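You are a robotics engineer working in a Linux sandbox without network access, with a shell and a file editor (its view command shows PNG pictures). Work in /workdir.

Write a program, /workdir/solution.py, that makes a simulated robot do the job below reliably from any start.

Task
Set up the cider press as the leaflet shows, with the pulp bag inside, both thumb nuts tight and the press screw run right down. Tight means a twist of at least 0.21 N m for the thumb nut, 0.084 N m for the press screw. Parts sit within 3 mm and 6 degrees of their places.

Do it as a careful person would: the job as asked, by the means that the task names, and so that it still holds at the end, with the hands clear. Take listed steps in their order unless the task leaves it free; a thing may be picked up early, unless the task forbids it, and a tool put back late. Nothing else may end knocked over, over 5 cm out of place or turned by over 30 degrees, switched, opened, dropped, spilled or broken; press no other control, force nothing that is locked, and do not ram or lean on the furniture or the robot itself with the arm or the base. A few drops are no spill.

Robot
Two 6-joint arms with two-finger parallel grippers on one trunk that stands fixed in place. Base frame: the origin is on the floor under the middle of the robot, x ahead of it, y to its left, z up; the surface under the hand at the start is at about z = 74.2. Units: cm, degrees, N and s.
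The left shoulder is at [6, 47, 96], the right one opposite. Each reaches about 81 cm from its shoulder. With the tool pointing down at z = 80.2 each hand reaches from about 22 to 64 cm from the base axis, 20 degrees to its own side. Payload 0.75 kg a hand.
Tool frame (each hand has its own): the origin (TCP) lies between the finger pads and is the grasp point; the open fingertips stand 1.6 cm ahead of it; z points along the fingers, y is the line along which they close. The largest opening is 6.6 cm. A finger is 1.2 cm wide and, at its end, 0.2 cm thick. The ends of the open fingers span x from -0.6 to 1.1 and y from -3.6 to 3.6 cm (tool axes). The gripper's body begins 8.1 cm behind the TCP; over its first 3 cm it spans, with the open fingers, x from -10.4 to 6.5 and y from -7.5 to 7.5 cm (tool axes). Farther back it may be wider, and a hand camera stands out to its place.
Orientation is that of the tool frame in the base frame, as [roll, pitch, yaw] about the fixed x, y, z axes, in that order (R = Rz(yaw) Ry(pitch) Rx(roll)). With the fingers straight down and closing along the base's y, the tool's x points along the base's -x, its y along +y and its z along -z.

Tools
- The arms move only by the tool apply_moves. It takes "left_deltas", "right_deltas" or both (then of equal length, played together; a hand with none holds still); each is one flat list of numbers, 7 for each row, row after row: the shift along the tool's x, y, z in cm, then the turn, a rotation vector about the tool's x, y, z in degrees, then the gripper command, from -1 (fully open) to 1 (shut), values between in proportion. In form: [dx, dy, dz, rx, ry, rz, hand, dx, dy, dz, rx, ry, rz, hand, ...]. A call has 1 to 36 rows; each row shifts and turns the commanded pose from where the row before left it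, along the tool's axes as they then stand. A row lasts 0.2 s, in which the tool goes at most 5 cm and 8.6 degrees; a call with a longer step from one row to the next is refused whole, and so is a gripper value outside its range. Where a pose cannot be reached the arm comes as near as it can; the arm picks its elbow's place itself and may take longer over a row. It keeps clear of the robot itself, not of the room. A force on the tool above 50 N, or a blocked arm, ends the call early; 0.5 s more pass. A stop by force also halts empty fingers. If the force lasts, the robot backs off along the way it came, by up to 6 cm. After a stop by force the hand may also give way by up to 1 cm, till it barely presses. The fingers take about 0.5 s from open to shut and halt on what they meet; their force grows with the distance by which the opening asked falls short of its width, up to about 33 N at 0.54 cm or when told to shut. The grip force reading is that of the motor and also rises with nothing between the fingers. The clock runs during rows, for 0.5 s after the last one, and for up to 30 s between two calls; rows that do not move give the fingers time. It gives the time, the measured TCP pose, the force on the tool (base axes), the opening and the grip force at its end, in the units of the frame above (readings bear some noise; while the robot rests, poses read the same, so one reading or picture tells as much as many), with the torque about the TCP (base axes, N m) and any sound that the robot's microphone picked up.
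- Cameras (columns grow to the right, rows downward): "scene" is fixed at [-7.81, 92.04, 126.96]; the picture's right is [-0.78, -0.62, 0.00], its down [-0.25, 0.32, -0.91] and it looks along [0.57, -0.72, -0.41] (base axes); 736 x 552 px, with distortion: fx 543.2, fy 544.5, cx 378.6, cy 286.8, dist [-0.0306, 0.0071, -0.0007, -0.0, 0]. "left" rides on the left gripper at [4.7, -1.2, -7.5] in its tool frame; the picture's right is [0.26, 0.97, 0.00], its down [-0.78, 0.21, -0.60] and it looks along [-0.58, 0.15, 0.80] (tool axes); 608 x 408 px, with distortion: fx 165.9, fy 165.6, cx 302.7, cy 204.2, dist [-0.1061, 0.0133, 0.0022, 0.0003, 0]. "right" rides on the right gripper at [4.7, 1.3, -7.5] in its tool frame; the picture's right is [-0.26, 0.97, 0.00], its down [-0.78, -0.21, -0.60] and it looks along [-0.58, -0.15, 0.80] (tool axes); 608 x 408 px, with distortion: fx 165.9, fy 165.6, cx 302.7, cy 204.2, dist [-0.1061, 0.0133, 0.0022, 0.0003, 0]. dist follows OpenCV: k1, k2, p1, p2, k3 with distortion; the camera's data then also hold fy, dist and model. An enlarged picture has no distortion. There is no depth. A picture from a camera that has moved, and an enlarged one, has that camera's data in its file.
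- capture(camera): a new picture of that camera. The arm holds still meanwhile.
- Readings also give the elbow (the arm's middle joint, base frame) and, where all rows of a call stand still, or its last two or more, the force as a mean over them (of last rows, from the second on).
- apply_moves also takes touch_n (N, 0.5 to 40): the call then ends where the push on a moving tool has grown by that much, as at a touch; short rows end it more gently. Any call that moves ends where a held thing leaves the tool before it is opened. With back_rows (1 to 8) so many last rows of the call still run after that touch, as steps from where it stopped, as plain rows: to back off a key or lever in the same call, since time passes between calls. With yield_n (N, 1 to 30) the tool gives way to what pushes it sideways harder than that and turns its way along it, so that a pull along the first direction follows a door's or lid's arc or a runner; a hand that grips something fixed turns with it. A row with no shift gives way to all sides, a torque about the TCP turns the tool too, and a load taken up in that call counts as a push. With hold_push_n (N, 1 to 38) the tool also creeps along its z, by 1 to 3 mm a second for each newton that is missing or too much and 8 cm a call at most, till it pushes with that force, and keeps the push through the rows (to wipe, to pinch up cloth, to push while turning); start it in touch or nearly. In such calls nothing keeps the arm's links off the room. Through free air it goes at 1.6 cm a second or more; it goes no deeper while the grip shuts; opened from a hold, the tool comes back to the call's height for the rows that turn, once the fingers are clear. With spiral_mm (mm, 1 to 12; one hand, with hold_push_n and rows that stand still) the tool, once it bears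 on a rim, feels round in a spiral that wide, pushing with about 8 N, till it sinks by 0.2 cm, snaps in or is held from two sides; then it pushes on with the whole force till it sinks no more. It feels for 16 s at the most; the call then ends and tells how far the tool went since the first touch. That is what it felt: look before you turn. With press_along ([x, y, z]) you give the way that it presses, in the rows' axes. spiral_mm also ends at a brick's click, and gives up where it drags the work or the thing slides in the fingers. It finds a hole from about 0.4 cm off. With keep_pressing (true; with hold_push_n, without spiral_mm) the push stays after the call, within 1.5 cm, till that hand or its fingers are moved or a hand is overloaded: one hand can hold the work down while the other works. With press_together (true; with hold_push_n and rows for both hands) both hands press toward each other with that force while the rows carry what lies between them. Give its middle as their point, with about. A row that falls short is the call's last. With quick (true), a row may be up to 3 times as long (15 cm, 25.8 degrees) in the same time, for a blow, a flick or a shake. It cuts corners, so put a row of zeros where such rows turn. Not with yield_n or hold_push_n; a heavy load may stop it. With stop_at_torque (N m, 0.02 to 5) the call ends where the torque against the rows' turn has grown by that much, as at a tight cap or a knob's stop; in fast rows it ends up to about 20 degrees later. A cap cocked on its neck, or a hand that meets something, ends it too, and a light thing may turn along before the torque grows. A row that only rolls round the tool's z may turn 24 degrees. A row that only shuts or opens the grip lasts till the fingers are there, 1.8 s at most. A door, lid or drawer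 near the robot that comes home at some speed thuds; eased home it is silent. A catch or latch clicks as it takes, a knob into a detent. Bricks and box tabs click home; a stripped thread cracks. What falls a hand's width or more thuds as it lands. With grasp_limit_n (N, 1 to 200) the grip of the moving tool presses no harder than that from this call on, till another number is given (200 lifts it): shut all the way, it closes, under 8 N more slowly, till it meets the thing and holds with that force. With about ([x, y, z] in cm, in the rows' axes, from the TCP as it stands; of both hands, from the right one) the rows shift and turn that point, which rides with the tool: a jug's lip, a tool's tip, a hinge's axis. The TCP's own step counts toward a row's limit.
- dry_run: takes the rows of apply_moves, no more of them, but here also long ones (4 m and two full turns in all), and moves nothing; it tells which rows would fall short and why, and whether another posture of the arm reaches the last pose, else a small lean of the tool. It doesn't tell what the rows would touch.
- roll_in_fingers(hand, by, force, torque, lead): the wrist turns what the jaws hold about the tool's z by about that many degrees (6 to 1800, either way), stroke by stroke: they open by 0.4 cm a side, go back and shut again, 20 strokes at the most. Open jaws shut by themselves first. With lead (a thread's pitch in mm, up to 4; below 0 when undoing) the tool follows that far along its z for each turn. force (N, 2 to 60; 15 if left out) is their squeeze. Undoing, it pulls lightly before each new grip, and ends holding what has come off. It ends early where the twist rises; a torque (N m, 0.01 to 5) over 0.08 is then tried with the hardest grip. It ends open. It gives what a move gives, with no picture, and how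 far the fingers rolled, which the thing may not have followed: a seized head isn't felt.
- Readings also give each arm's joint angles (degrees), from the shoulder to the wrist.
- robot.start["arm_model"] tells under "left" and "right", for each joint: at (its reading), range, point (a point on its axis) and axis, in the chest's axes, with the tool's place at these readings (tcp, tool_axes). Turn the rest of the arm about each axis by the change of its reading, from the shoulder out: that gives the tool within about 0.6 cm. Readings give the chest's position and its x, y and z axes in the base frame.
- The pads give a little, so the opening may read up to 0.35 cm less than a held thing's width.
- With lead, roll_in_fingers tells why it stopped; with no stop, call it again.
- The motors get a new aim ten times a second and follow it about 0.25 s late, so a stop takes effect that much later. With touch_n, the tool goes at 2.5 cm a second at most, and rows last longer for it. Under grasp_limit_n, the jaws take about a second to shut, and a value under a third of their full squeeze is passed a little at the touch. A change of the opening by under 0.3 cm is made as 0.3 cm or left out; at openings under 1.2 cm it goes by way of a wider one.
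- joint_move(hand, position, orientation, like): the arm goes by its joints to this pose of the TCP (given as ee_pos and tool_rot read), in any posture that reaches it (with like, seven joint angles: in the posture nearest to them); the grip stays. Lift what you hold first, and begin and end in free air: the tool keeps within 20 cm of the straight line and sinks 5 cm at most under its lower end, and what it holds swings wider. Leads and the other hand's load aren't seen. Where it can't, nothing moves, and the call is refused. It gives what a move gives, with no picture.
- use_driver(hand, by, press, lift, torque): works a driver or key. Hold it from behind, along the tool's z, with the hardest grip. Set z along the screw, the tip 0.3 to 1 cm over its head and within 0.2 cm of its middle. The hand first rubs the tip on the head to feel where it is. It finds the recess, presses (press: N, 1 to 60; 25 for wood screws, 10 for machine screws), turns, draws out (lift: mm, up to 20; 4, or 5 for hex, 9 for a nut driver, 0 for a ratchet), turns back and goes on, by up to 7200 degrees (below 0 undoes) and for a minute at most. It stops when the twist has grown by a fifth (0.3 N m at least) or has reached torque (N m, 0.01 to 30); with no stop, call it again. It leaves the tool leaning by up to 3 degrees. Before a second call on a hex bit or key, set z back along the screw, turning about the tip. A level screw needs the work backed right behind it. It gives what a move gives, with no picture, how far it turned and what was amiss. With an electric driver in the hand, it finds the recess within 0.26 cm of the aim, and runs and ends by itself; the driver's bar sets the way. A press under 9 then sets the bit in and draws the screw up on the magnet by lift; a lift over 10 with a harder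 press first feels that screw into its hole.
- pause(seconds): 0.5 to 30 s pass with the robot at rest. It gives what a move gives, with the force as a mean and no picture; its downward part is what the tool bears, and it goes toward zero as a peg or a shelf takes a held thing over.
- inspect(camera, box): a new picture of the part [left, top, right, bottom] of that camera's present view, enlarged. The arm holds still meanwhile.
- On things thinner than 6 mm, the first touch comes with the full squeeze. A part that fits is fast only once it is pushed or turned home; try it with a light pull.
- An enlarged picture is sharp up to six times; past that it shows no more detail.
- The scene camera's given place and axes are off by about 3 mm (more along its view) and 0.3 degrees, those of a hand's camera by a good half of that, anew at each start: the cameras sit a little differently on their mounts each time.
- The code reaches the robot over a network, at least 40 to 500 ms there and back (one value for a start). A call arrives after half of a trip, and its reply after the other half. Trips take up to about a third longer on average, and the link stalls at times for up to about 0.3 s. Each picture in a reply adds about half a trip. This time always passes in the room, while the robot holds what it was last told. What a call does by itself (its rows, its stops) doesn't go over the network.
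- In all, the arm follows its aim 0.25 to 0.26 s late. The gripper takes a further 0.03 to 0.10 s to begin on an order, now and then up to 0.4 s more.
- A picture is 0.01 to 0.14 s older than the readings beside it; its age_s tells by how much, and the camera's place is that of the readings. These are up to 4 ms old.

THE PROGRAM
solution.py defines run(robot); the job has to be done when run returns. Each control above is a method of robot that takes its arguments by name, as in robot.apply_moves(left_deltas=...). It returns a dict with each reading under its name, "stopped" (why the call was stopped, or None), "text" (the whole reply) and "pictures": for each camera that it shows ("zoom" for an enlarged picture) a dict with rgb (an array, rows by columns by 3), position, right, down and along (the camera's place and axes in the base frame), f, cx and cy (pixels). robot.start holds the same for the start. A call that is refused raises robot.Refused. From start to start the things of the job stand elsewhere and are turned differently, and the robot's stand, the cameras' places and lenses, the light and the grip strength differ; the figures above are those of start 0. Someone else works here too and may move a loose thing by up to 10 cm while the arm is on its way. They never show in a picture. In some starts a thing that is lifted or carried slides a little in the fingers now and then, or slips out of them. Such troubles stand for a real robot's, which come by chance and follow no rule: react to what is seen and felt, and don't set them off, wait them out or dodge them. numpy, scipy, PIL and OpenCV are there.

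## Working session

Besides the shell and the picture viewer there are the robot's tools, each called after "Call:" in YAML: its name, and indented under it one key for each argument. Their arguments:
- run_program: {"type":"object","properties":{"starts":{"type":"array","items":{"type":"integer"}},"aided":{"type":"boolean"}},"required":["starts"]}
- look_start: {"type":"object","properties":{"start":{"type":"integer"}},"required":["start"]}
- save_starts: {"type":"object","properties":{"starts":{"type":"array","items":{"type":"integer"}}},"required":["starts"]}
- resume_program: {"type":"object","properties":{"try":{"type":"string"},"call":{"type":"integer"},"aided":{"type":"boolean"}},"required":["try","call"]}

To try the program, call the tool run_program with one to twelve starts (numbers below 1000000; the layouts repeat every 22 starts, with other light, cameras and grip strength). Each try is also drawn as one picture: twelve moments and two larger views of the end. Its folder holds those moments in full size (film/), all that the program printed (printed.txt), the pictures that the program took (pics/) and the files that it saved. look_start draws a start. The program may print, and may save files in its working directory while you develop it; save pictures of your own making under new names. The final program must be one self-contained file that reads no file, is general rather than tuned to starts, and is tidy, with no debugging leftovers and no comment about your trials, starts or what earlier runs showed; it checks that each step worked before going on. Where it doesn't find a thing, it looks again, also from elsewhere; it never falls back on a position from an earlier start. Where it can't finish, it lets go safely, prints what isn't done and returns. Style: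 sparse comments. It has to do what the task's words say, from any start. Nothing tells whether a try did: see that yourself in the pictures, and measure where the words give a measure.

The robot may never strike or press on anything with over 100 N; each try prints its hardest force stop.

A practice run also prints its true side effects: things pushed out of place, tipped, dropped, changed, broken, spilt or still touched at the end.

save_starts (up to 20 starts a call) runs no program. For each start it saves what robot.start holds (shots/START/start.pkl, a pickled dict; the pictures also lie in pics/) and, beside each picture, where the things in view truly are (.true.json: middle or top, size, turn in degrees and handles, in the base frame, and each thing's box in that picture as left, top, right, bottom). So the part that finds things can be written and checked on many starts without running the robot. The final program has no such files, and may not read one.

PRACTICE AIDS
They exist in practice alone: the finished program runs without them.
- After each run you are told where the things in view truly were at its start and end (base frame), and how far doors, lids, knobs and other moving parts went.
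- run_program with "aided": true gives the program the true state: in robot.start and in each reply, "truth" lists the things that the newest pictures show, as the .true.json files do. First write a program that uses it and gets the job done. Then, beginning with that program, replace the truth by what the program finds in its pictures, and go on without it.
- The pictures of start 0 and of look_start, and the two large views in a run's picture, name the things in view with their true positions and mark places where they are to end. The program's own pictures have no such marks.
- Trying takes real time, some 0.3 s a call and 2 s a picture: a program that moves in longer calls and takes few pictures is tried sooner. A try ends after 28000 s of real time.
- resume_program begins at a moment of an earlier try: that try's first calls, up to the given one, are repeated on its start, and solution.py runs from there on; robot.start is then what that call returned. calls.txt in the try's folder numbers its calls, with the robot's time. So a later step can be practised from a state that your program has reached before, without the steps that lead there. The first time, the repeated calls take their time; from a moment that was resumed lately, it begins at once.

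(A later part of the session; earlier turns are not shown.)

View /workdir/tmp/a.png

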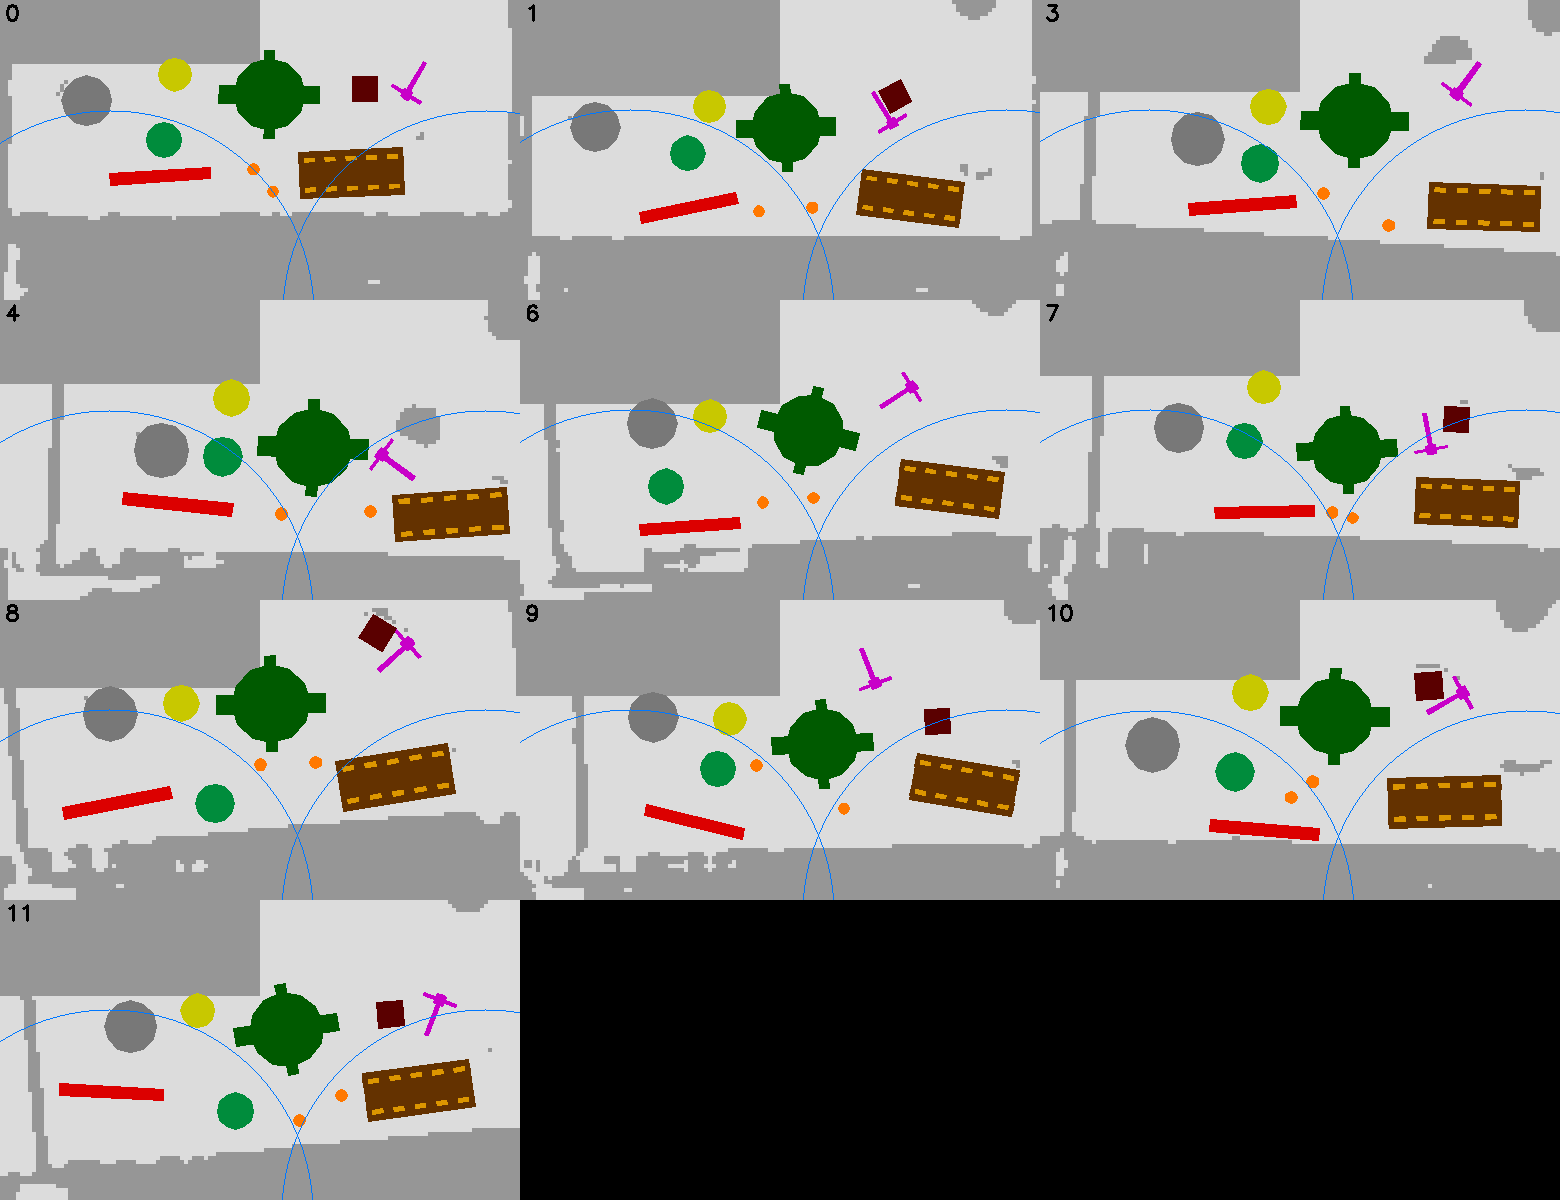

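```bash
cd /workdir; ls; ls src dev tmp; wc -l src/*.py; cat src/a_geom.py src/d_parts.py
```

```text
dev
pics
runs
shots
solution.py
src
start0
tmp
dev:
__pycache__
basefit.py
build.py
dbg.py
dims.py
ed.py
fake.py
harness.py
kin.py
kit.sh
m_a.py
m_step.py
m_survey.py
mont.py
off.py
sv.py
vis0.py

src:
a_geom.py
b_solid.py
c_view.py
d_parts.py
e_belief.py
f_arm.py
g_find.py
h_bench.py
i_hands.py
j_job.py

tmp:
005_start4.pkl
005_start4b.pkl
005_start5.pkl
005_start5b.pkl
a.png
baseD.pkl
c1.py
d1.py
d2.py
d3.py
e1.py
f1.py
f2.py
f3.py
f4.py
f5.py
f6.py
g1.py
g2.py
h1.py
k1.py
k2.py
k3.py
kin_0.pkl
kin_2.pkl
kin_5.pkl
kin_9.pkl
m1.py
m2.py
m3.py
mem.txt
mv.py
o1.py
o2.py
sc0.png
sc1.png
sc2.png
t1.py
t2.py
truths.py
  102 src/a_geom.py
  113 src/b_solid.py
  157 src/c_view.py
  102 src/d_parts.py
  180 src/e_belief.py
  243 src/f_arm.py
  114 src/g_find.py
  219 src/h_bench.py
  288 src/i_hands.py
   11 src/j_job.py
 1529 total
import cv2
import numpy as np
from scipy.linalg import block_diag
from scipy.spatial import ConvexHull
from scipy.spatial.transform import Rotation

UP = np.array([0.0, 0.0, 1.0])
RAD = np.pi / 180


class Trouble(Exception):
    pass


class Dropped(Trouble):
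    pass


# ---------------------------------------------------------------- geometry (cm, degrees)

def norm(v):
    return float(np.linalg.norm(v))


def unit(v):
    v = np.asarray(v, float)
    return v / max(norm(v), 1e-12)


def flat(v):
    return np.array([v[0], v[1], 0.0])


def turn(v):
    return cv2.Rodrigues(np.asarray(v, float) * RAD)[0]


def turn_of(R):
    return Rotation.from_matrix(R).as_rotvec() / RAD


def rz(a):
    return turn([0, 0, a])


def heading(v):
    return float(np.arctan2(v[1], v[0]) / RAD)


def bearing(a):
    return np.array([np.cos(a * RAD), np.sin(a * RAD), 0.0])


def wrap(a, period=360):
    return (a + period / 2) % period - period / 2


def angle(a, b):
    return float(np.arccos(np.clip(unit(a) @ unit(b), -1, 1)) / RAD)


def frame(R=None, p=(0, 0, 0)):
    T = np.eye(4)
    if R is not None:
        T[:3, :3] = R
    T[:3, 3] = p
    return T


def shift(x=0.0, y=0.0, z=0.0):
    return frame(None, (x, y, z))


def moved(T, d):
    return frame(T[:3, :3], T[:3, 3] + d)


def inv(T):
    return frame(T[:3, :3].T, -T[:3, :3].T @ T[:3, 3])


def at(T, P):
    return np.asarray(P, float) @ T[:3, :3].T + T[:3, 3]


def nudge(T, d):
    return frame(turn(d[3:]) @ T[:3, :3], T[:3, 3] + d[:3])


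def gap(A, B):
    return np.r_[B[:3, 3] - A[:3, 3], turn_of(B[:3, :3] @ A[:3, :3].T)]


def axes(z, x):
    z = unit(z)
    x = unit(np.asarray(x, float) - z * (z @ x))
    return np.c_[x, np.cross(z, x), z]


def upright(R):
    u, _, vt = np.linalg.svd(R)
    return u @ vt


# ---------------------------------------------------------------- the kit, for a beam 26 cm long

POST, POST_TOP, STUD_TOP, RING_TOP, POCKET_FLOOR = 11.11, 16.0, 18.72, 4.76, 2.5
STAVE_LENGTH, HOOP_HEIGHT, BEAM_HEIGHT, NUT_HEIGHT, SCREW_LENGTH = 11.55, 1.86, 1.5, 1.35, 9.6
POCKETS = [frame(rz(108 + 36 * k), 5.327 * bearing(18 + 36 * k)) for k in range(10)]
SLOTS = [shift(5.4 * (k // 2 - 2), 3.84 * (-1) ** k, 1.0) for k in range(10)]


def base_solids():
    def wall(z0, z1, material, mouths=(), **kw):
        inner = Prism(circle(4.704, 10)[:, :2], z0 - 1, z1 + 1, DARK, traced=False)
        return Prism(circle(6.515, 10)[:, :2], z0, z1, material, holes=[inner, *mouths], **kw)

    throat = RING_TOP - 0.22
    funnel = [(a * (1.293 + e), b * (0.517 + e), throat + e) for a in (-1, 1) for b in (-1, 1) for e in (-0.01, 0.24)]
    top = wall(throat, RING_TOP, SHINY, [Hull(funnel, SHINY, T=T, traced=False) for T in POCKETS])
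    top.lines = top.lines[:10] + Prism(circle(4.704, 10)[:, :2], 0, RING_TOP, DARK).lines[:10]
    top.lines += [at(T, line) for T in POCKETS for line in block(1.293, 0.517, 0, throat, HOLE).lines[:4]]
    solids = [top, wall(2, throat, DARK, traced=False),
              Rod(9.293, 3.87, 3.97, DARK, holes=[Rod(9.04, 0, 9, DARK, traced=False)]),
              Rod(9.1, 1.9, 3.87, DARK, holes=[Rod(8.9, 2.3, 9, DARK, traced=False)], traced=False),
              Rod(8.0, 0, 2, DARK, traced=False), block(13.0, 2.257, 0, 1.66, DARK)]
    for side in (-1, 1):
        T = shift(side * POST)
        solids += [Rod(0.677, 2.4, POST_TOP, STEEL, T=T), Rod(0.389, POST_TOP, STUD_TOP, STEEL, T=T),
                   Rod(1.1, 1.66, 2.4, DARK, T=T, traced=False),
                   block(1.3, 1.2, 2.1, 3.8, UNKNOWN, T=shift(y=side * 10.2), traced=False)]
    return solids


def stave_solids():
    return [block(1.26, 0.48, 0, STAVE_LENGTH, WOOD, creases=True)]


def rack_solids():
    return [block(13.45, 6.0, 0, 1.03, RACK)] + [block(13.45, 1.22, 1.03, 2.6, RACK, T=shift(y=y)) for y in (-3.84, 3.84)]


def hoop_solids():
    flange = HOOP_HEIGHT - 0.23
    return [Rod(6.45, flange, HOOP_HEIGHT, STEEL, holes=[Rod(4.85, flange - 0.001, HOOP_HEIGHT + 0.001, STEEL)]),
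            Rod(6.45, 0, flange, STEEL, holes=[Rod(6.2, -1, 9, HOLE, traced=False)])]


def bag_solids():
    return [Rod(4.24, 0.4, 8.65, CLOTH), Rod(3.97, 8.65, 9.6, CLOTH), Rod(0.92, 10.25, 10.72, RED),
            Rod(0.78, 9.6, 11.6, CLOTH, traced=False), Rod(1.1, 11.6, 11.87, CLOTH)]


def plate_solids():
    return [Rod(4.575, 0, 0.77, DARK, creases=True), Rod(2.14, 0.77, 2.7, DARK, creases=True)]


def beam_solids():
    holes = [Rod(0.455, -0.001, BEAM_HEIGHT + 0.001, HOLE, T=shift(x)) for x in (-POST, POST)]
    bore = [Rod(0.72, BEAM_HEIGHT, 1.64, HOLE), Rod(0.92, 1.64, 1.841, BRASS, traced=False)]
    return [block(13.0, 1.459, 0, BEAM_HEIGHT, RED, holes=holes, creases=True),
            Rod(1.33, BEAM_HEIGHT, 1.84, BRASS, holes=bore)]


def nut_solids():
    return [Rod(1.45, 0, NUT_HEIGHT, BRASS, holes=[Rod(0.43, -0.001, NUT_HEIGHT + 0.001, HOLE)], creases=True)]


def screw_solids():
    return [Rod(0.52, -SCREW_LENGTH, -1.09, STEEL), Rod(1.3, -1.09, 1.09, RED, creases=True),
            Rod(0.365, -4.3, 4.3, STEEL, T=frame(turn([0, 90, 0])))]


def holder_solids():
    return [block(3.21, 3.21, 0, 3.73, RACK, holes=[Rod(0.71, 3.6, 3.731, HOLE)])]


def finger_solids(opening):
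    return [Hull((FINGER + [0, opening / 2, 0]) * [1, side, 1], UNKNOWN, traced=False) for side in (1, -1)]


def body_solids():
    far = [(-10.4, -9.6), (-11.6, -12.5), (-7.7, -14.5), (-6.35, -11.4), (-2, -12), (-2, -15)]
    near = [(6.5, -8.5), (5.5, -6.9), (3, -8.5), (3, -11)]
    cameras = [Hull([(x, y, z) for x, z in corners for y in (-2.6, 2.6)], UNKNOWN) for corners in (far, near)]
    return [block(3, 7.5, -11, -7.95, UNKNOWN), block(3, 4, -22, -11, UNKNOWN)] + cameras


def cloud(solids, spacing=1.0):
    """Points spread through the solids, their corners among them."""
    points = []
    for solid in solids:
        P = at(solid.T, solid.points)
        i, j = np.triu_indices(len(P), 1)
        points += [P] + [P[i] + (P[j] - P[i]) * t for t in np.arange(1, 12) / 12]
    P = np.concatenate(points)
    return P[np.unique(np.round(P / spacing), axis=0, return_index=True)[1]]


FINGER = np.array([(-0.6, -0.1, 1.65), (1.0, -0.1, 1.65), (-0.6, 0.3, 1.65), (1.0, 0.3, 1.65), (3, 0, -4.6),
                   (3, 2.1, -4.6), (3, 0, -5.6), (3, 2.4, -5.6), (-3, 0.2, -5.5), (-3, 2.6, -5.5),
                   (2.1, 0.3, -8), (2.1, 2.8, -8), (-2, 0.3, -8), (-2, 2.8, -8)])
BODY = body_solids()
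FINGER_CLOUD, BODY_CLOUD = cloud(finger_solids(0)[:1]), cloud(BODY, 1.5)
```

```bash
cd /workdir; cat src/f_arm.py
```

```text
# ---------------------------------------------------------------- arms

class Arm:
    """Joints, as read: waist, shoulder, elbow, forearm, wrist, roll. Poses are true ones, as far as known."""

    OFFSETS = [1.0, 0.7, 0.8, 2.5, 2.5, 5.0]
    FLEX = [0.04, 0.08, 0.08, 0.12, 0.16, 0.2]
    MOUNT = [0.17] * 3 + [0.2] * 3
    FOOT = [0.35] * 3 + [0.4, 0.4, 0]
    PLAY = np.array([0.2, 0.75, 0.45, 0.15, 0.25, 0.18])
    SAG = np.array([0, -0.45, 0.05, 0, 0, 0])

    def __init__(self, robot, belief, side):
        self.robot, self.belief, self.side = robot, belief, side
        model = robot.start["arm_model"][side]
        self.limits = np.delete(model["range"], 2, 0)
        shoulder, elbow, wrist = (np.array(model["point"][k]) for k in (1, 3, 5))
        self.shoulder = shoulder + robot.start["chest position"]
        self.links = norm(elbow - shoulder), norm(wrist - elbow), norm(model["tcp"] - wrist)
        self.bend = model["at"][3] - angle(elbow - shoulder, wrist - elbow)
        self.offsets, self.flex, self.mount, self.foot = map(belief.grow, (self.OFFSETS, self.FLEX, self.MOUNT, self.FOOT))
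        self.play = self.PLAY
        self.read(robot.start)
        self.command, self.way, self.grip, self.held = self.q + self.SAG, np.zeros(6), -1.0, 0.0
        self.wide = View(robot.start["pictures"][side])
        self.lens = inv(self.fk(self.q)) @ self.wide.T
        belief.arms.append(self)

    def chain(self, q):
        upper = rz(q[0]) @ turn([0, q[1] + self.bend, 0])
        fore = upper @ turn([0, q[2] - self.bend, 0]) @ rz(q[3])
        R = fore @ turn([0, q[4], 0]) @ rz(q[5])
        elbow = self.shoulder + self.links[0] * upper[:, 2]
        wrist = elbow + self.links[1] * fore[:, 2]
        return (frame(R, wrist + self.links[2] * R[:, 2]), np.array([self.shoulder] * 2 + [elbow] + [wrist] * 3),
                np.array([UP, upper[:, 1], upper[:, 1], fore[:, 2], fore[:, 1], R[:, 2]]))

    def fk(self, q):
        return self.chain(q)[0]

    def ik(self, T):
        a, b, c = self.links
        w = T[:3, 3] - c * T[:3, 2] - self.shoulder
        fold = np.arccos(np.clip((w @ w - a * a - b * b) / (2 * a * b), -1, 1))
        lean = angle(w, UP) - np.arctan2(b * np.sin(fold), a + b * np.cos(fold)) / RAD
        R = (rz(heading(w)) @ turn([0, lean + fold / RAD, 0])).T @ T[:3, :3]
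        return np.array([heading(w), lean - self.bend, fold / RAD + self.bend,
                         heading(R[:, 2]), angle(R[:, 2], UP), heading([-R[2, 0], R[2, 1]])])

    def error(self):
        return self.belief.x[self.offsets] + self.belief.x[self.flex]

    def seat(self):
        return nudge(shift(*self.shoulder), self.belief.x[self.foot]) @ shift(*-self.shoulder)

    def joints_for(self, T):
        return wrap(self.ik(inv(self.seat()) @ T) - self.error())

    def room(self, q):
        """Degrees to spare before a joint's end, the straight elbow or the straight wrist."""
        return min((q - self.limits[:, 0]).min(), (self.limits[:, 1] - q).min(), q[2] - self.bend - 16, q[4] - 12)

    def pose(self, q=None):
        return self.seat() @ self.fk((self.q if q is None else q) + self.error())

    def twist(self):
        _, points, hinges = self.chain(self.q + self.error())
        J = np.zeros((6, len(self.belief.x)))
        J[:, self.offsets] = J[:, self.flex] = np.c_[np.cross(points, hinges) * RAD, hinges].T
        J[:, self.foot] = twists(np.eye(3), self.shoulder)
        return J

    def camera(self):
        return self.pose() @ nudge(self.lens, self.belief.x[self.mount])

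    def camera_twist(self):
        J = self.twist()
        J[:, self.mount] = twists(self.pose()[:3, :3], self.camera()[:3, 3])
        return J

    def read(self, reply):
        side = self.side
        R = Rotation.from_euler("xyz", reply[side + "_tool_rot"], degrees=True).as_matrix()
        self.q = self.ik(frame(R, reply[side + "_ee_pos"]))
        self.opening, self.force = reply[side + "_opening"], np.array(reply[side + "_wrist_force"])

    def call(self, control, **arguments):
        before = self.q
        reply = getattr(self.robot, control)(**arguments)
        for arm in self.belief.arms:
            arm.read(reply)
        self.belief.fade(self.flex, 0.99 * np.exp(-norm(self.q - before) / 60), self.FLEX)
        if reply["stopped"] or "out of reach" in reply["text"]:
            reply["stopped"] = reply["stopped"] or "out of reach"
            self.lose_command()
        for arm in self.belief.arms:
            for part in arm.load():
                if arm.grip > 0.99 and arm.opening < 0.6 * arm.held:
                    part.put(None, shift(z=-self.belief.table) @ part.pose(), np.zeros(6))
                    part.known = False
                    raise Dropped(f"the {part.name} slipped from the {arm.side} hand")
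        return reply

    def picture(self, points=None, margin=0.0):
        """A picture, enlarged around the points if there are any."""
        if points is None:
            shot = self.robot.capture(camera=self.side)["pictures"][self.side]
        else:
            self.wide.T = self.camera()
            uv, size = self.wide.project(points), self.wide.size
            low, high = np.clip(uv.min(0) - margin, 0, size), np.clip(uv.max(0) + margin, 0, size)
            half = size / 2 * np.clip(((high - low) / size).max(), 0.17, 1)
            middle = np.clip((low + high) / 2, half, size - half)
            box = [int(v) for v in np.r_[middle - half, middle + half]]
            shot = self.robot.inspect(camera=self.side, box=box)["pictures"]["zoom"]
        view = View(shot)
        self.q = self.ik(view.T @ inv(self.lens))
        view.T = self.camera()
        return view

    def rows(self, command):
        A, B = self.fk(self.command), self.fk(command)
        step = inv(A) @ B
        n = int(max(norm(step[:3, 3]) / 4.8, norm(turn_of(step[:3, :3])) / 8.3)) + 1
        if n > 1:
            return [v for c in np.linspace(self.command, command, n + 1)[1:] for v in self.rows(c)]
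        self.command = command
        return [float(v) for v in (*step[:3, 3], *turn_of(step[:3, :3]), self.grip)]

    def follow(self, path, free=True, **options):
        """Runs through joint angles, each command leading by the joint's friction."""
        rows, held, first = [], self.q.copy(), self.way.copy()
        for q in path:
            moves = np.abs(q - held) > np.where((q - held) * self.way > 0, 0, 0.06)
            way = np.where(moves, np.sign(q - held), self.way)
            turns = way != self.way
            if (self.play * turns).max() > 0.3 and norm(q - held) < 2:
                rows += self.rows(np.where(turns, held + self.SAG + 0.8 * way * self.play, self.command))
            self.way, held = way, np.where(moves, q, held)
            rows += self.rows(np.where(moves, q + self.SAG + way * self.play, self.command))
        start, reply = self.q, None
        for k in range(0, len(rows), 7 * 36):
            reply = self.call("apply_moves", **{self.side + "_deltas": rows[k:k + 7 * 36]}, **options)
            if reply["stopped"]:
                return reply["stopped"]
        if free:
            travel = np.abs(self.q - start)
            over = np.clip((self.q - held) * self.way, -0.3, 0.3) * (first * self.way < 0) * (travel < 8)
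            self.play = np.clip(self.play - 0.05 * over, 0.6 * self.PLAY, 1.7 * self.PLAY)
            lead = np.clip(self.command - self.q - self.SAG, -self.play, self.play)
            lead = np.where((self.q - start) * self.way > 0.3, self.way * self.play, lead)
            self.command = self.command + np.minimum(0.6 + travel / 20, 1) * (self.q + self.SAG + lead - self.command)
        return None

    def lose_command(self):
        self.command, self.way = self.q + self.SAG, np.zeros(6)

    @staticmethod
    def eased(length):
        """Shares of a way that takes this many rows at full speed, with a soft start and end."""
        n = int(np.ceil(length + min(2.5 * np.sqrt(length), 2.5)))
        speed = np.minimum(np.minimum(np.arange(1, n + 1) / 2, np.arange(n, 0, -1) / 3.5), 1)
        return np.cumsum(speed) / speed.sum()

    def line(self, T, speed=3.0, start=None):
        A = self.pose(start)
        d = gap(A, T)
        return [self.joints_for(nudge(A, t * d)) for t in self.eased(max(norm(d[:3]), norm(d[3:]) / 2, 1e-3) / speed)]

    def arc(self, q, start=None):
        start = self.q if start is None else start
        poses = [self.fk(start + t * (q - start)) for t in np.linspace(0, 1, 6)]
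        steps = np.array([gap(A, B) for A, B in zip(poses, poses[1:])])
        length = 5 * max(np.linalg.norm(steps[:, :3], axis=1).max() / 4, np.linalg.norm(steps[:, 3:], axis=1).max() / 7.5)
        return [start + t * (q - start) for t in self.eased(max(length, 1e-3))]

    def glide(self, T, speed=3.0, **options):
        path = self.line(T, speed)
        if np.abs(np.diff([self.q] + path, axis=0)).max() > 60:
            raise Trouble(f"the {self.side} wrist cannot follow")
        return self.follow(path, **options)

    def off(self, T, point=(0, 0, 0)):
        d = gap(self.pose() @ shift(*point), T @ shift(*point))
        return norm(d[:3]) + 0.1 * norm(d[3:])

    def settle(self, T, tolerance=0.15, point=(0, 0, 0)):
        for _ in range(4):
            if self.off(T, point) < tolerance:
                break
            self.glide(T, 1.0)

    def fingers(self, opening, **options):
        self.grip = float(np.clip(1 - opening / 3.3, -1, 1))
        self.call("apply_moves", **{self.side + "_deltas": [0] * 6 + [self.grip]}, **options)

    def spare(self, T):
        return self.room(self.joints_for(T))

    def stretch(self, point):
        """Centimetres to spare with the hand straight down at this point."""
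        return 0.962 * sum(self.links[:2]) - norm(point + self.links[2] * UP - self.shoulder)

    def within(self, T):
        """The pose, drawn toward the shoulder as far as it takes to reach it."""
        inward = unit(flat(self.shoulder - T[:3, 3]))
        for _ in range(25):
            if self.joints_for(T)[2] - self.bend > 20:
                break
            T = moved(T, inward)
        return T

    def aimed(self, point, tilt, swerve=0.0, roll=0.0):
        """The hand's axes for pointing down at a point, tilted away from the shoulder."""
        return rz(heading(point - self.shoulder) + swerve) @ turn([0, 180 - tilt, 0]) @ rz(swerve + roll)

    def lookout(self, point, distance, tilt=0.0, swerve=0.0, roll=0.0):
        """A pose within reach from which the camera sees the point along the fingers."""
        for more in range(0, 50, 5):
            R = self.aimed(point, tilt + more, swerve, roll)
            T = frame(R, point - distance * R[:, 2] - R @ self.lens[:3, 3])
            if self.spare(T) > 5:
                break
        return self.within(T)

    def load(self):
        return [part for part in self.belief.parts if part.known and part.parent is self]

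    def shape(self, opening=None):
        """Points of the hand and, unless an opening is given, of what it holds; in its own frame."""
        spread = [0, (self.opening if opening is None else opening) / 2, 0]
        return np.concatenate([FINGER_CLOUD + spread, (FINGER_CLOUD + spread) * [1, -1, 1], BODY_CLOUD]
                              + [part.body(part.local()) for part in self.load() if opening is None])

    def distance(self, P):
        T, points, hinges = self.chain(self.q + self.error())
        P = at(inv(self.seat()), P)
        along = np.clip((P - points[2]) @ hinges[3], 0, self.links[1])
        forearm = np.linalg.norm(P - points[2] - along[:, None] * hinges[3], axis=1).min() - 4
        local = at(inv(T), P)
        return min(forearm, *(solid.distance(local).min() for solid in finger_solids(self.opening) + BODY))
```

```bash
cd /workdir; cat src/h_bench.py src/e_belief.py
```

```text
# ---------------------------------------------------------------- moving, looking and handling

ON_TABLE = np.array([0.7, 0.7, 0.2, 0.4, 0.4, 4.0])
IN_HAND = np.array([0.15, 0.06, 0.15, 1.0, 1.5, 1.0])


def downward(p, tilt=0.0, way=0.0):
    return frame(rz(way) @ turn([0, 180 - tilt, 0]), p)


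def cells(P):
    """Where points lie on a chart of the table, 1 cm a cell."""
    return tuple(np.moveaxis(np.clip(np.round(P[..., :2]).astype(int) + [0, 70], 0, [99, 149]), -1, 0))


def distances(P):
    chart = np.ones((100, 150), np.uint8)
    chart[cells(P)] = 0
    return cv2.distanceTransform(chart, cv2.DIST_L2, 5)


class Bench:
    def __init__(self, robot):
        self.belief = belief = Belief(74.2)
        self.left, self.right = Arm(robot, belief, "left"), Arm(robot, belief, "right")
        self.base = Part(belief, "base", base_solids(), 4.4, 180)
        self.rack = Part(belief, "rack", rack_solids(), 2.0, 180)
        self.staves = [Part(belief, "stave", stave_solids()) for _ in SLOTS]
        self.hoop = Part(belief, "hoop", hoop_solids(), HOOP_HEIGHT)
        self.bag = Part(belief, "bag", bag_solids(), 9.6)
        self.plate = Part(belief, "plate", plate_solids(), 0.8)
        self.beam = Part(belief, "beam", beam_solids(), BEAM_HEIGHT, 180)
        self.nuts = [Part(belief, "nut", nut_solids(), NUT_HEIGHT) for _ in range(2)]
        self.screw = Part(belief, "screw", screw_solids(), 1.3, 360, frame(turn([85, 0, 0]), 1.4 * UP))
        self.holder = Part(belief, "holder", holder_solids(), 3.73, 90)
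        self.top = None

    table = property(lambda self: self.belief.table)
    scale = property(lambda self: self.belief.scale)

    def other(self, arm):
        return self.left if arm is self.right else self.right

    def clearance(self, arm, T, ignore=(), opening=None):
        P = at(T, arm.shape(opening))
        things = [part for part in self.belief.parts if part.known and part.parent is not arm] + [self.other(arm)]
        return min(P[:, 2].min() - self.table + 1, P[:, 0].min() - 11,
                   *(thing.distance(P) for thing in things if thing not in ignore))

    def merit(self, arm, T, ignore=(), opening=None):
        """0 for a roomy pose, falling below -10 for one that is out of reach or touches something."""
        q = arm.joints_for(T)
        spare = arm.room(q)
        if spare < 0:
            return spare - 100
        clear = self.clearance(arm, T, ignore, opening)
        return 20 * min(clear - 0.5, 0) + min(clear - 2, 0) + min(spare - 20, 0) / 10 - abs(q[5]) / 150

    def travel(self, arm, T, ignore=()):
        """Goes to T by the lowest way that keeps clear of everything."""
        start = arm.pose()
        ends = [(E[:3, 3], self.clearance(arm, E, ignore)) for E in (start, T)]
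        level, best = max(start[2, 3], T[2, 3]), (-np.inf, None)
        for lift in (None, 0, 4, 8, 12, 17, 23):
            A, B = (E if lift is None else arm.within(moved(E, (level + lift - E[2, 3]) * UP)) for E in (start, T))
            path = arm.line(A) if norm(A[:3, 3] - start[:3, 3]) > 0.5 else []
            path += arm.arc(arm.joints_for(B), path[-1] if path else None)
            path += arm.line(T, start=path[-1]) if norm(B[:3, 3] - T[:3, 3]) > 0.5 else []
            if np.abs(np.diff([arm.q] + path, axis=0)).max() > 60:
                continue
            worst = min(0, min(map(arm.room, path)) + 5)
            for E in map(arm.pose, path):
                wanted = min(3.0, *(0.8 * clear - 0.2 + 0.25 * norm(E[:3, 3] - p) for p, clear in ends))
                worst = min(worst, self.clearance(arm, E, ignore) - wanted)
            best = max(best, (worst, path), key=lambda choice: choice[0])
            if worst >= 0:
                break
        if best[0] < -2:
            raise Trouble(f"no clear way for the {arm.side} arm")
        if arm.follow(best[1]):
            raise Trouble(f"the {arm.side} arm was stopped")

    def park(self, arm):
        T = downward([26, 0.75 * arm.shoulder[1], self.table + 32])
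        if arm.off(T) > 3:
            self.travel(arm, T)

    def look(self, arm, parts, points=None, needed=0.4):
        """Takes a close picture and fits the parts; tells whether the first of them is there."""
        view = arm.picture(parts[0].body() if points is None else points, 14)
        return self.belief.observe(arm, view, parts, needed)[parts[0]] >= needed

    def calibrate(self):
        """Finds the base and learns each arm's errors from a round of looks at it."""
        belief, base = self.belief, self.base
        self.park(self.right)
        for arm, side in ((self.left, 1), (self.right, -1)):
            self.travel(arm, downward([36, 3 + 6 * side, 106], 28, -12 * side))
            if not base.known:
                self.find_base(arm)
            spread, views = belief.P.copy(), []
            for distance, tilt, swerve, roll in ((42, 30, 0, 0), (36, 28, 0, 25), (34, 30, 30, 65), (34, 30, -30, 10),
                                                 (32, 20, -20, -50), (32, 15, 0, -95), (34, 42, 15, -20)):
                self.travel(arm, arm.lookout(base.point(z=5), distance, tilt, swerve * side, roll * side))
                views.append((arm.picture(at(base.pose(), circle(11, 8, 4)), 12), arm.q))
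                belief.best_fit(arm, views[-1][0], [base], arm.offsets, (0, -4, 4, -8, 8) if len(views) < 3 else (0,))
            belief.P, shares = spread, []
            for view, arm.q in views:
                belief.fade(arm.flex, 0.4, arm.FLEX)
                shares.append(belief.observe(arm, view, [base])[base])
            if np.median(shares) < 0.6:
                raise Trouble("the base does not show clearly")
            self.park(arm)

    def find_base(self, arm):
        for _ in range(3):
            sight = Sight(arm, arm.picture())
            score, T = sight.candidates(self.base, BENCH, 1)[0]
            if score > 0.7:
                self.base.put(None, T, [3, 3, 0.01, 0.05, 0.05, 6])
                if self.belief.best_fit(arm, sight.view, [self.base], self.base.slot, range(0, 180, 12)) > 0.6:
                    return
            self.base.known = False
            self.travel(arm, moved(arm.pose(), [0, 14 if arm.pose()[1, 3] < 12 else -26, 0]))
        raise Trouble("the base is not to be seen")

    def survey(self, arm):
        """Wide pictures of the arm's half of the table."""
        sights, side = [], np.sign(arm.shoulder[1])
        for x, y, tilt in ((32, 10, 8), (50, 16, 38), (52, 36, 38), (31, 40, 6)):
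            self.travel(arm, arm.within(downward([x, y * side, self.table + 31], tilt)))
            sights.append(Sight(arm, arm.picture()))
        return sights

    def close_view(self, arm, part):
        middle = part.body().mean(0)
        size = np.linalg.norm(part.body() - middle, axis=1).max()
        poses = [arm.lookout(middle, 17 + 1.2 * size + back, tilt, swerve)
                 for back in (0, 6, 12) for tilt, swerve in ((12, 0), (22, 50), (22, -50))]
        seen = [np.mean(first_hit(self.belief.placed(arm)[:-2], at(T, arm.lens[:3, 3]), part.body() - at(T, arm.lens[:3, 3]))[2]
                        == [p for p in self.belief.parts if p.known].index(part)) for T in poses]
        merits = [self.merit(arm, T) + 4 * share - 0.1 * k for k, (T, share) in enumerate(zip(poses, seen))]
        self.travel(arm, poses[int(np.argmax(merits))])

    def confirm(self, arm, part, T):
        """Looks closely at where the part seems to lie, and keeps it there if it does."""
        belief = self.belief
        self.lay(part, T)
        self.close_view(arm, part)
        x, P = belief.x.copy(), belief.P.copy()
        view = arm.picture(part.body(), 16)
        share = belief.best_fit(arm, view, [part], part.slot, (0, -4, 4, -8, 8) if part.period else (0,))
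        view.T = arm.camera()
        likeness = Sight(arm, view).likeness(part, part.pose())
        log("confirm", part.name, part.point(), share, likeness)
        if share < 0.45 or likeness < 0.2:
            belief.x, belief.P, part.known = x, P, False
        return part.known

    def lay(self, part, T):
        sigma = ON_TABLE * [1, 1, 1, 1, 1, part.period > 0]
        part.put(None, T, [0.7, 0.7, 0.25, 6, 6, 5] if part is self.screw else sigma)
        if part is self.rack:
            for stave, slot in zip(self.staves, SLOTS):
                stave.put(part, part.sized(slot), [0.08, 0.08, 0.05, 1.0, 1.0, 1.5])

    def pick_out(self, part, sights, zone=BENCH):
        """Tries the likeliest places for the part in the sights."""
        found = sorted((c for sight in sights for c in sight.candidates(part, zone)), key=lambda c: -c[0])
        tried = []
        for score, T in found:
            if score > 0.6 and len(tried) < 4 and all(norm(T[:3, 3] - p) > 2.5 for p in tried):
                tried.append(T[:3, 3])
                arm = self.left if T[1, 3] > -6 else self.right
                if self.other(arm).pose()[1, 3] * np.sign(arm.shoulder[1]) > -28:
                    self.park(self.other(arm))
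                log("candidate", part.name, score)
                if self.confirm(arm, part, T):
                    for sight in sights:
                        sight.cover([(part.solids, part.pose(), self.scale)])
                    return True
        return False

    def find_again(self, arm, part):
        """Looks for a part that is not where it was: first around that place, then all over the table."""
        log("find_again", part.name)
        around = part.point()[:2] + [[-14, -14], [14, 14]]
        middle, part.known = part.body().mean(0), False
        for attempt in range(3):
            if attempt < 2:
                self.travel(arm, arm.lookout(middle, 36, 15, 40 * attempt))
                sights = [Sight(arm, arm.picture())]
            else:
                sights = self.survey(arm)
            if self.pick_out(part, sights, around if attempt < 2 else BENCH):
                return
        raise Trouble(f"the {part.name} is lost")

    def find_kit(self):
        sights = self.survey(self.right)
        self.park(self.right)
        sights += self.survey(self.left)
        for part in (self.beam, self.plate, self.hoop, self.bag, *self.nuts, self.rack, self.screw):
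            if not part.known and not self.pick_out(part, sights):
                raise Trouble(f"the {part.name} is not to be found")
        self.pick_out(self.holder, sights, self.screw.point()[:2] + [[-18, -18], [18, 18]])
        P = np.mgrid[0:100, -70:80, 0:1][..., 0].transpose(1, 2, 0) + self.table * UP
        votes = cv2.blur(np.float32(sum(sight.table_votes(P) for sight in sights)), (3, 3))
        self.top = np.uint8(votes > 0)
        known = np.concatenate([part.body()[:, 1::-1] for part in self.belief.parts if part.known]) + [70, 0]
        cv2.fillConvexPoly(self.top, cv2.convexHull(np.int32(known.round())), 1)
        self.top[int(max(part.body()[:, 0].max() for part in (self.hoop, self.bag, self.plate))):, 80:] = 0
        self.park(self.right)

    def on_top(self, P):
        """Whether the table is under all these points."""
        return bool(self.top[cells(P)].all())


# ---------------------------------------------------------------- what is known

def twists(R, p):
    """Twists about the origin for shifts along the columns of R and turns about them through p."""
    return np.block([[R, np.cross(p, R.T).T * RAD], [np.zeros((3, 3)), R]])


class Belief:
    """A Kalman filter over the arms' errors, the table's height, the kit's scale and the parts' poses."""

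    def __init__(self, table):
        self.x, self.P = np.array([table, 1.0]), np.diag([0.8, 0.04]) ** 2
        self.parts, self.arms = [], []

    table = property(lambda self: self.x[0])
    scale = property(lambda self: self.x[1])

    def grow(self, sigma):
        slot = slice(len(self.x), len(self.x) + len(sigma))
        self.x, self.P = np.pad(self.x, (0, len(sigma))), np.pad(self.P, (0, len(sigma)))
        self.fade(slot, 0, sigma)
        return slot

    def fade(self, slot, keep, sigma):
        self.x[slot] *= keep
        self.P[slot] *= keep
        self.P[:, slot] *= keep
        self.P[slot, slot] += np.diag(np.square(sigma)) * (1 - keep ** 2)

    def placed(self, arm):
        others = [other for other in self.arms if other is not arm]
        return ([(part.solids, part.pose(), self.scale) for part in self.parts if part.known]
                + [(finger_solids(arm.opening) + BODY[:1], arm.pose(), 1)]
                + [(finger_solids(other.opening) + BODY, other.pose(), 1) for other in others])

    def trace(self, arm, view, parts):
        view.T = arm.camera()
        placed, known = self.placed(arm), [part for part in self.parts if part.known]
        traces = {part: Trace(view, placed, known.index(part)) for part in parts}
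        return {part: trace for part, trace in traces.items() if len(trace) >= 8}

    def slopes(self, arm, part, trace):
        """The trace's pixels, their slopes in a shift, a turn and the scale, and those seven's in the state."""
        T = part.pose()
        P = at(T, trace.p * self.scale)
        uv, J = trace.view.slopes(P)
        middle = P.mean(0)
        spin = np.cross((P - middle)[:, None], J) * RAD
        growth = J @ (P - T[:3, 3])[:, :, None] / self.scale
        G = twists(np.eye(3), -middle) @ (part.twist() - arm.camera_twist())
        return uv, np.concatenate([J, spin, growth], 2), np.r_[G, np.eye(1, len(self.x), 1)]

    def solve(self, prior, terms):
        G = np.concatenate([G for G, _, _ in terms])
        H = block_diag(*[H for _, H, _ in terms])
        b = np.concatenate([b for _, _, b in terms])
        gain = self.P @ G.T @ np.linalg.inv(np.eye(len(G)) + H @ G @ self.P @ G.T)
        self.x = prior + gain @ (b + H @ G @ (self.x - prior))
        return self.P - gain @ H @ G @ self.P

    def align(self, arm, view, traces, prior):
        """Shifts each part bodily onto its edges; gives the pixels that its points may still be off."""
        terms, left = [], 1.0
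        for part, trace in traces.items():
            _, J, G = self.slopes(arm, part, trace)
            C, mean = G @ self.P @ G.T, J.mean(0)
            rest = np.sqrt(np.einsum("nij,jk,nik->", J - mean, C, J - mean) / len(J) / 2)
            found = trace.best_shift(mean @ C @ mean.T, int(np.clip(0.7 * rest, 1, 6)))
            terms.append((G, mean.T @ mean, mean.T @ found))
            left = max(left, rest)
        self.solve(prior, terms)
        return min(left, 8)

    def term(self, arm, part, trace, sigma):
        uv, J, G = self.slopes(arm, part, trace)
        miss, merit = trace.misses(uv, sigma)
        A = np.einsum("ni,nij->nj", trace.normal, J)
        _, line, count = np.unique(trace.line, return_inverse=True, return_counts=True)
        noise = 0.3 ** 2 + (0.012 * trace.view.f[0] / trace.far) ** 2
        weight = merit / noise / (1 + count[line] / 4)
        H, b = A.T @ (A * weight[:, None]), A.T @ (miss * weight)
        sight = unit(at(part.pose(), trace.p.mean(0)) - trace.view.T[:3, 3])
        floor = block_diag(0.02 ** 2 * np.eye(3) + 0.12 ** 2 * np.outer(sight, sight), 0.25 ** 2 * np.eye(3), 0.002 ** 2)
        limit = np.linalg.inv(np.eye(7) + H @ floor)
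        return G, limit @ H, limit @ b

    def observe(self, arm, view, parts, needed=0.4):
        """Fits the parts to the picture; gives for each the share of its edges that were found."""
        prior, shares = self.x.copy(), dict.fromkeys(parts, 0.0)
        traces = self.trace(arm, view, parts)
        if not traces:
            return shares
        fine = 0.7 + 0.025 * view.f[0] / min(trace.far.mean() for trace in traces.values())
        rough = max(self.align(arm, view, traces, prior), 1.5 * fine)
        for sigmas in ([rough] * 2 + [np.sqrt(rough * fine)] * 3, [1.3 * fine] * 2 + [fine] * 2):
            traces = self.trace(arm, view, parts)
            for trace in traces.values():
                trace.search(int(2.5 * sigmas[0]) + 2)
            for sigma in sigmas if traces else ():
                view.T = arm.camera()
                P = self.solve(prior, [self.term(arm, part, trace, sigma) for part, trace in traces.items()])
        view.T = arm.camera()
        for part, trace in traces.items():
            shares[part] = float(np.mean(trace.misses(view.project(at(part.pose(), trace.p * self.scale)), fine)[1] > 0.2))
        found = [part for part in traces if shares[part] >= needed]
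        if found and len(found) == len(traces):
            self.P = (P + P.T) / 2
            return shares
        self.x = prior
        return {**shares, **self.observe(arm, view, found, needed)}

    def best_fit(self, arm, view, parts, slot, turns):
        """Fits the parts from several values of the slot's last angle, and keeps the best fit."""
        x, P = self.x, self.P
        best = (0.39, x, P)
        for a in turns:
            self.x, self.P = x.copy(), P.copy()
            self.x[slot][5] += a
            best = max(best, (self.observe(arm, view, parts)[parts[0]], self.x, self.P), key=lambda fit: fit[0])
            if best[0] > 0.88:
                break
        share, self.x, self.P = best
        return share


class Part:
    """A thing whose pose is held against its parent: a hand, another part or, for None, the table."""

    def __init__(self, belief, name, solids, level=0.0, period=0, rest=np.eye(4)):
        self.belief, self.name, self.solids = belief, name, solids
        self.level, self.period, self.rest = level, period, rest
        self.points = cloud(solids)
        self.slot = belief.grow(np.zeros(6))
        self.parent, self.start, self.known = None, np.eye(4), False
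        belief.parts.append(self)

    def put(self, parent, T, sigma):
        self.parent, self.start, self.known = parent, T, True
        self.belief.fade(self.slot, 0, np.zeros(6))
        self.doubt(sigma)

    def doubt(self, sigma):
        """Widens the pose's spread; in a hand, the part turns about the fingers."""
        A = twists(np.eye(3), -self.start[:3, 3] * (self.parent in self.belief.arms))
        self.belief.P[self.slot, self.slot] += A @ np.diag(np.square(sigma)) @ A.T

    def local(self):
        return nudge(self.start, self.belief.x[self.slot])

    def ground(self):
        return shift(z=self.belief.table) if self.parent is None else self.parent.pose()

    def pose(self):
        return self.ground() @ self.local()

    def twist(self):
        if self.parent is None:
            J = np.zeros((6, len(self.belief.x)))
            J[2, 0] = 1
        else:
            J = self.parent.twist()
        J[:, self.slot] = twists(self.ground()[:3, :3], self.pose()[:3, 3])
        return J

    def sized(self, T):
        return frame(T[:3, :3], T[:3, 3] * self.belief.scale)

    def point(self, x=0.0, y=0.0, z=0.0):
        return at(self.pose(), np.array([x, y, z]) * self.belief.scale)

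    def body(self, T=None):
        return at(self.pose() if T is None else T, self.points * self.belief.scale)

    def distance(self, P, T=None):
        local = at(inv(self.pose() if T is None else T), P) / self.belief.scale
        box = np.maximum(local - self.points.max(0), self.points.min(0) - local).max(1)
        near = local[box < 5]
        return self.belief.scale * (min(solid.distance(near).min() for solid in self.solids) if len(near) else box.min())
```

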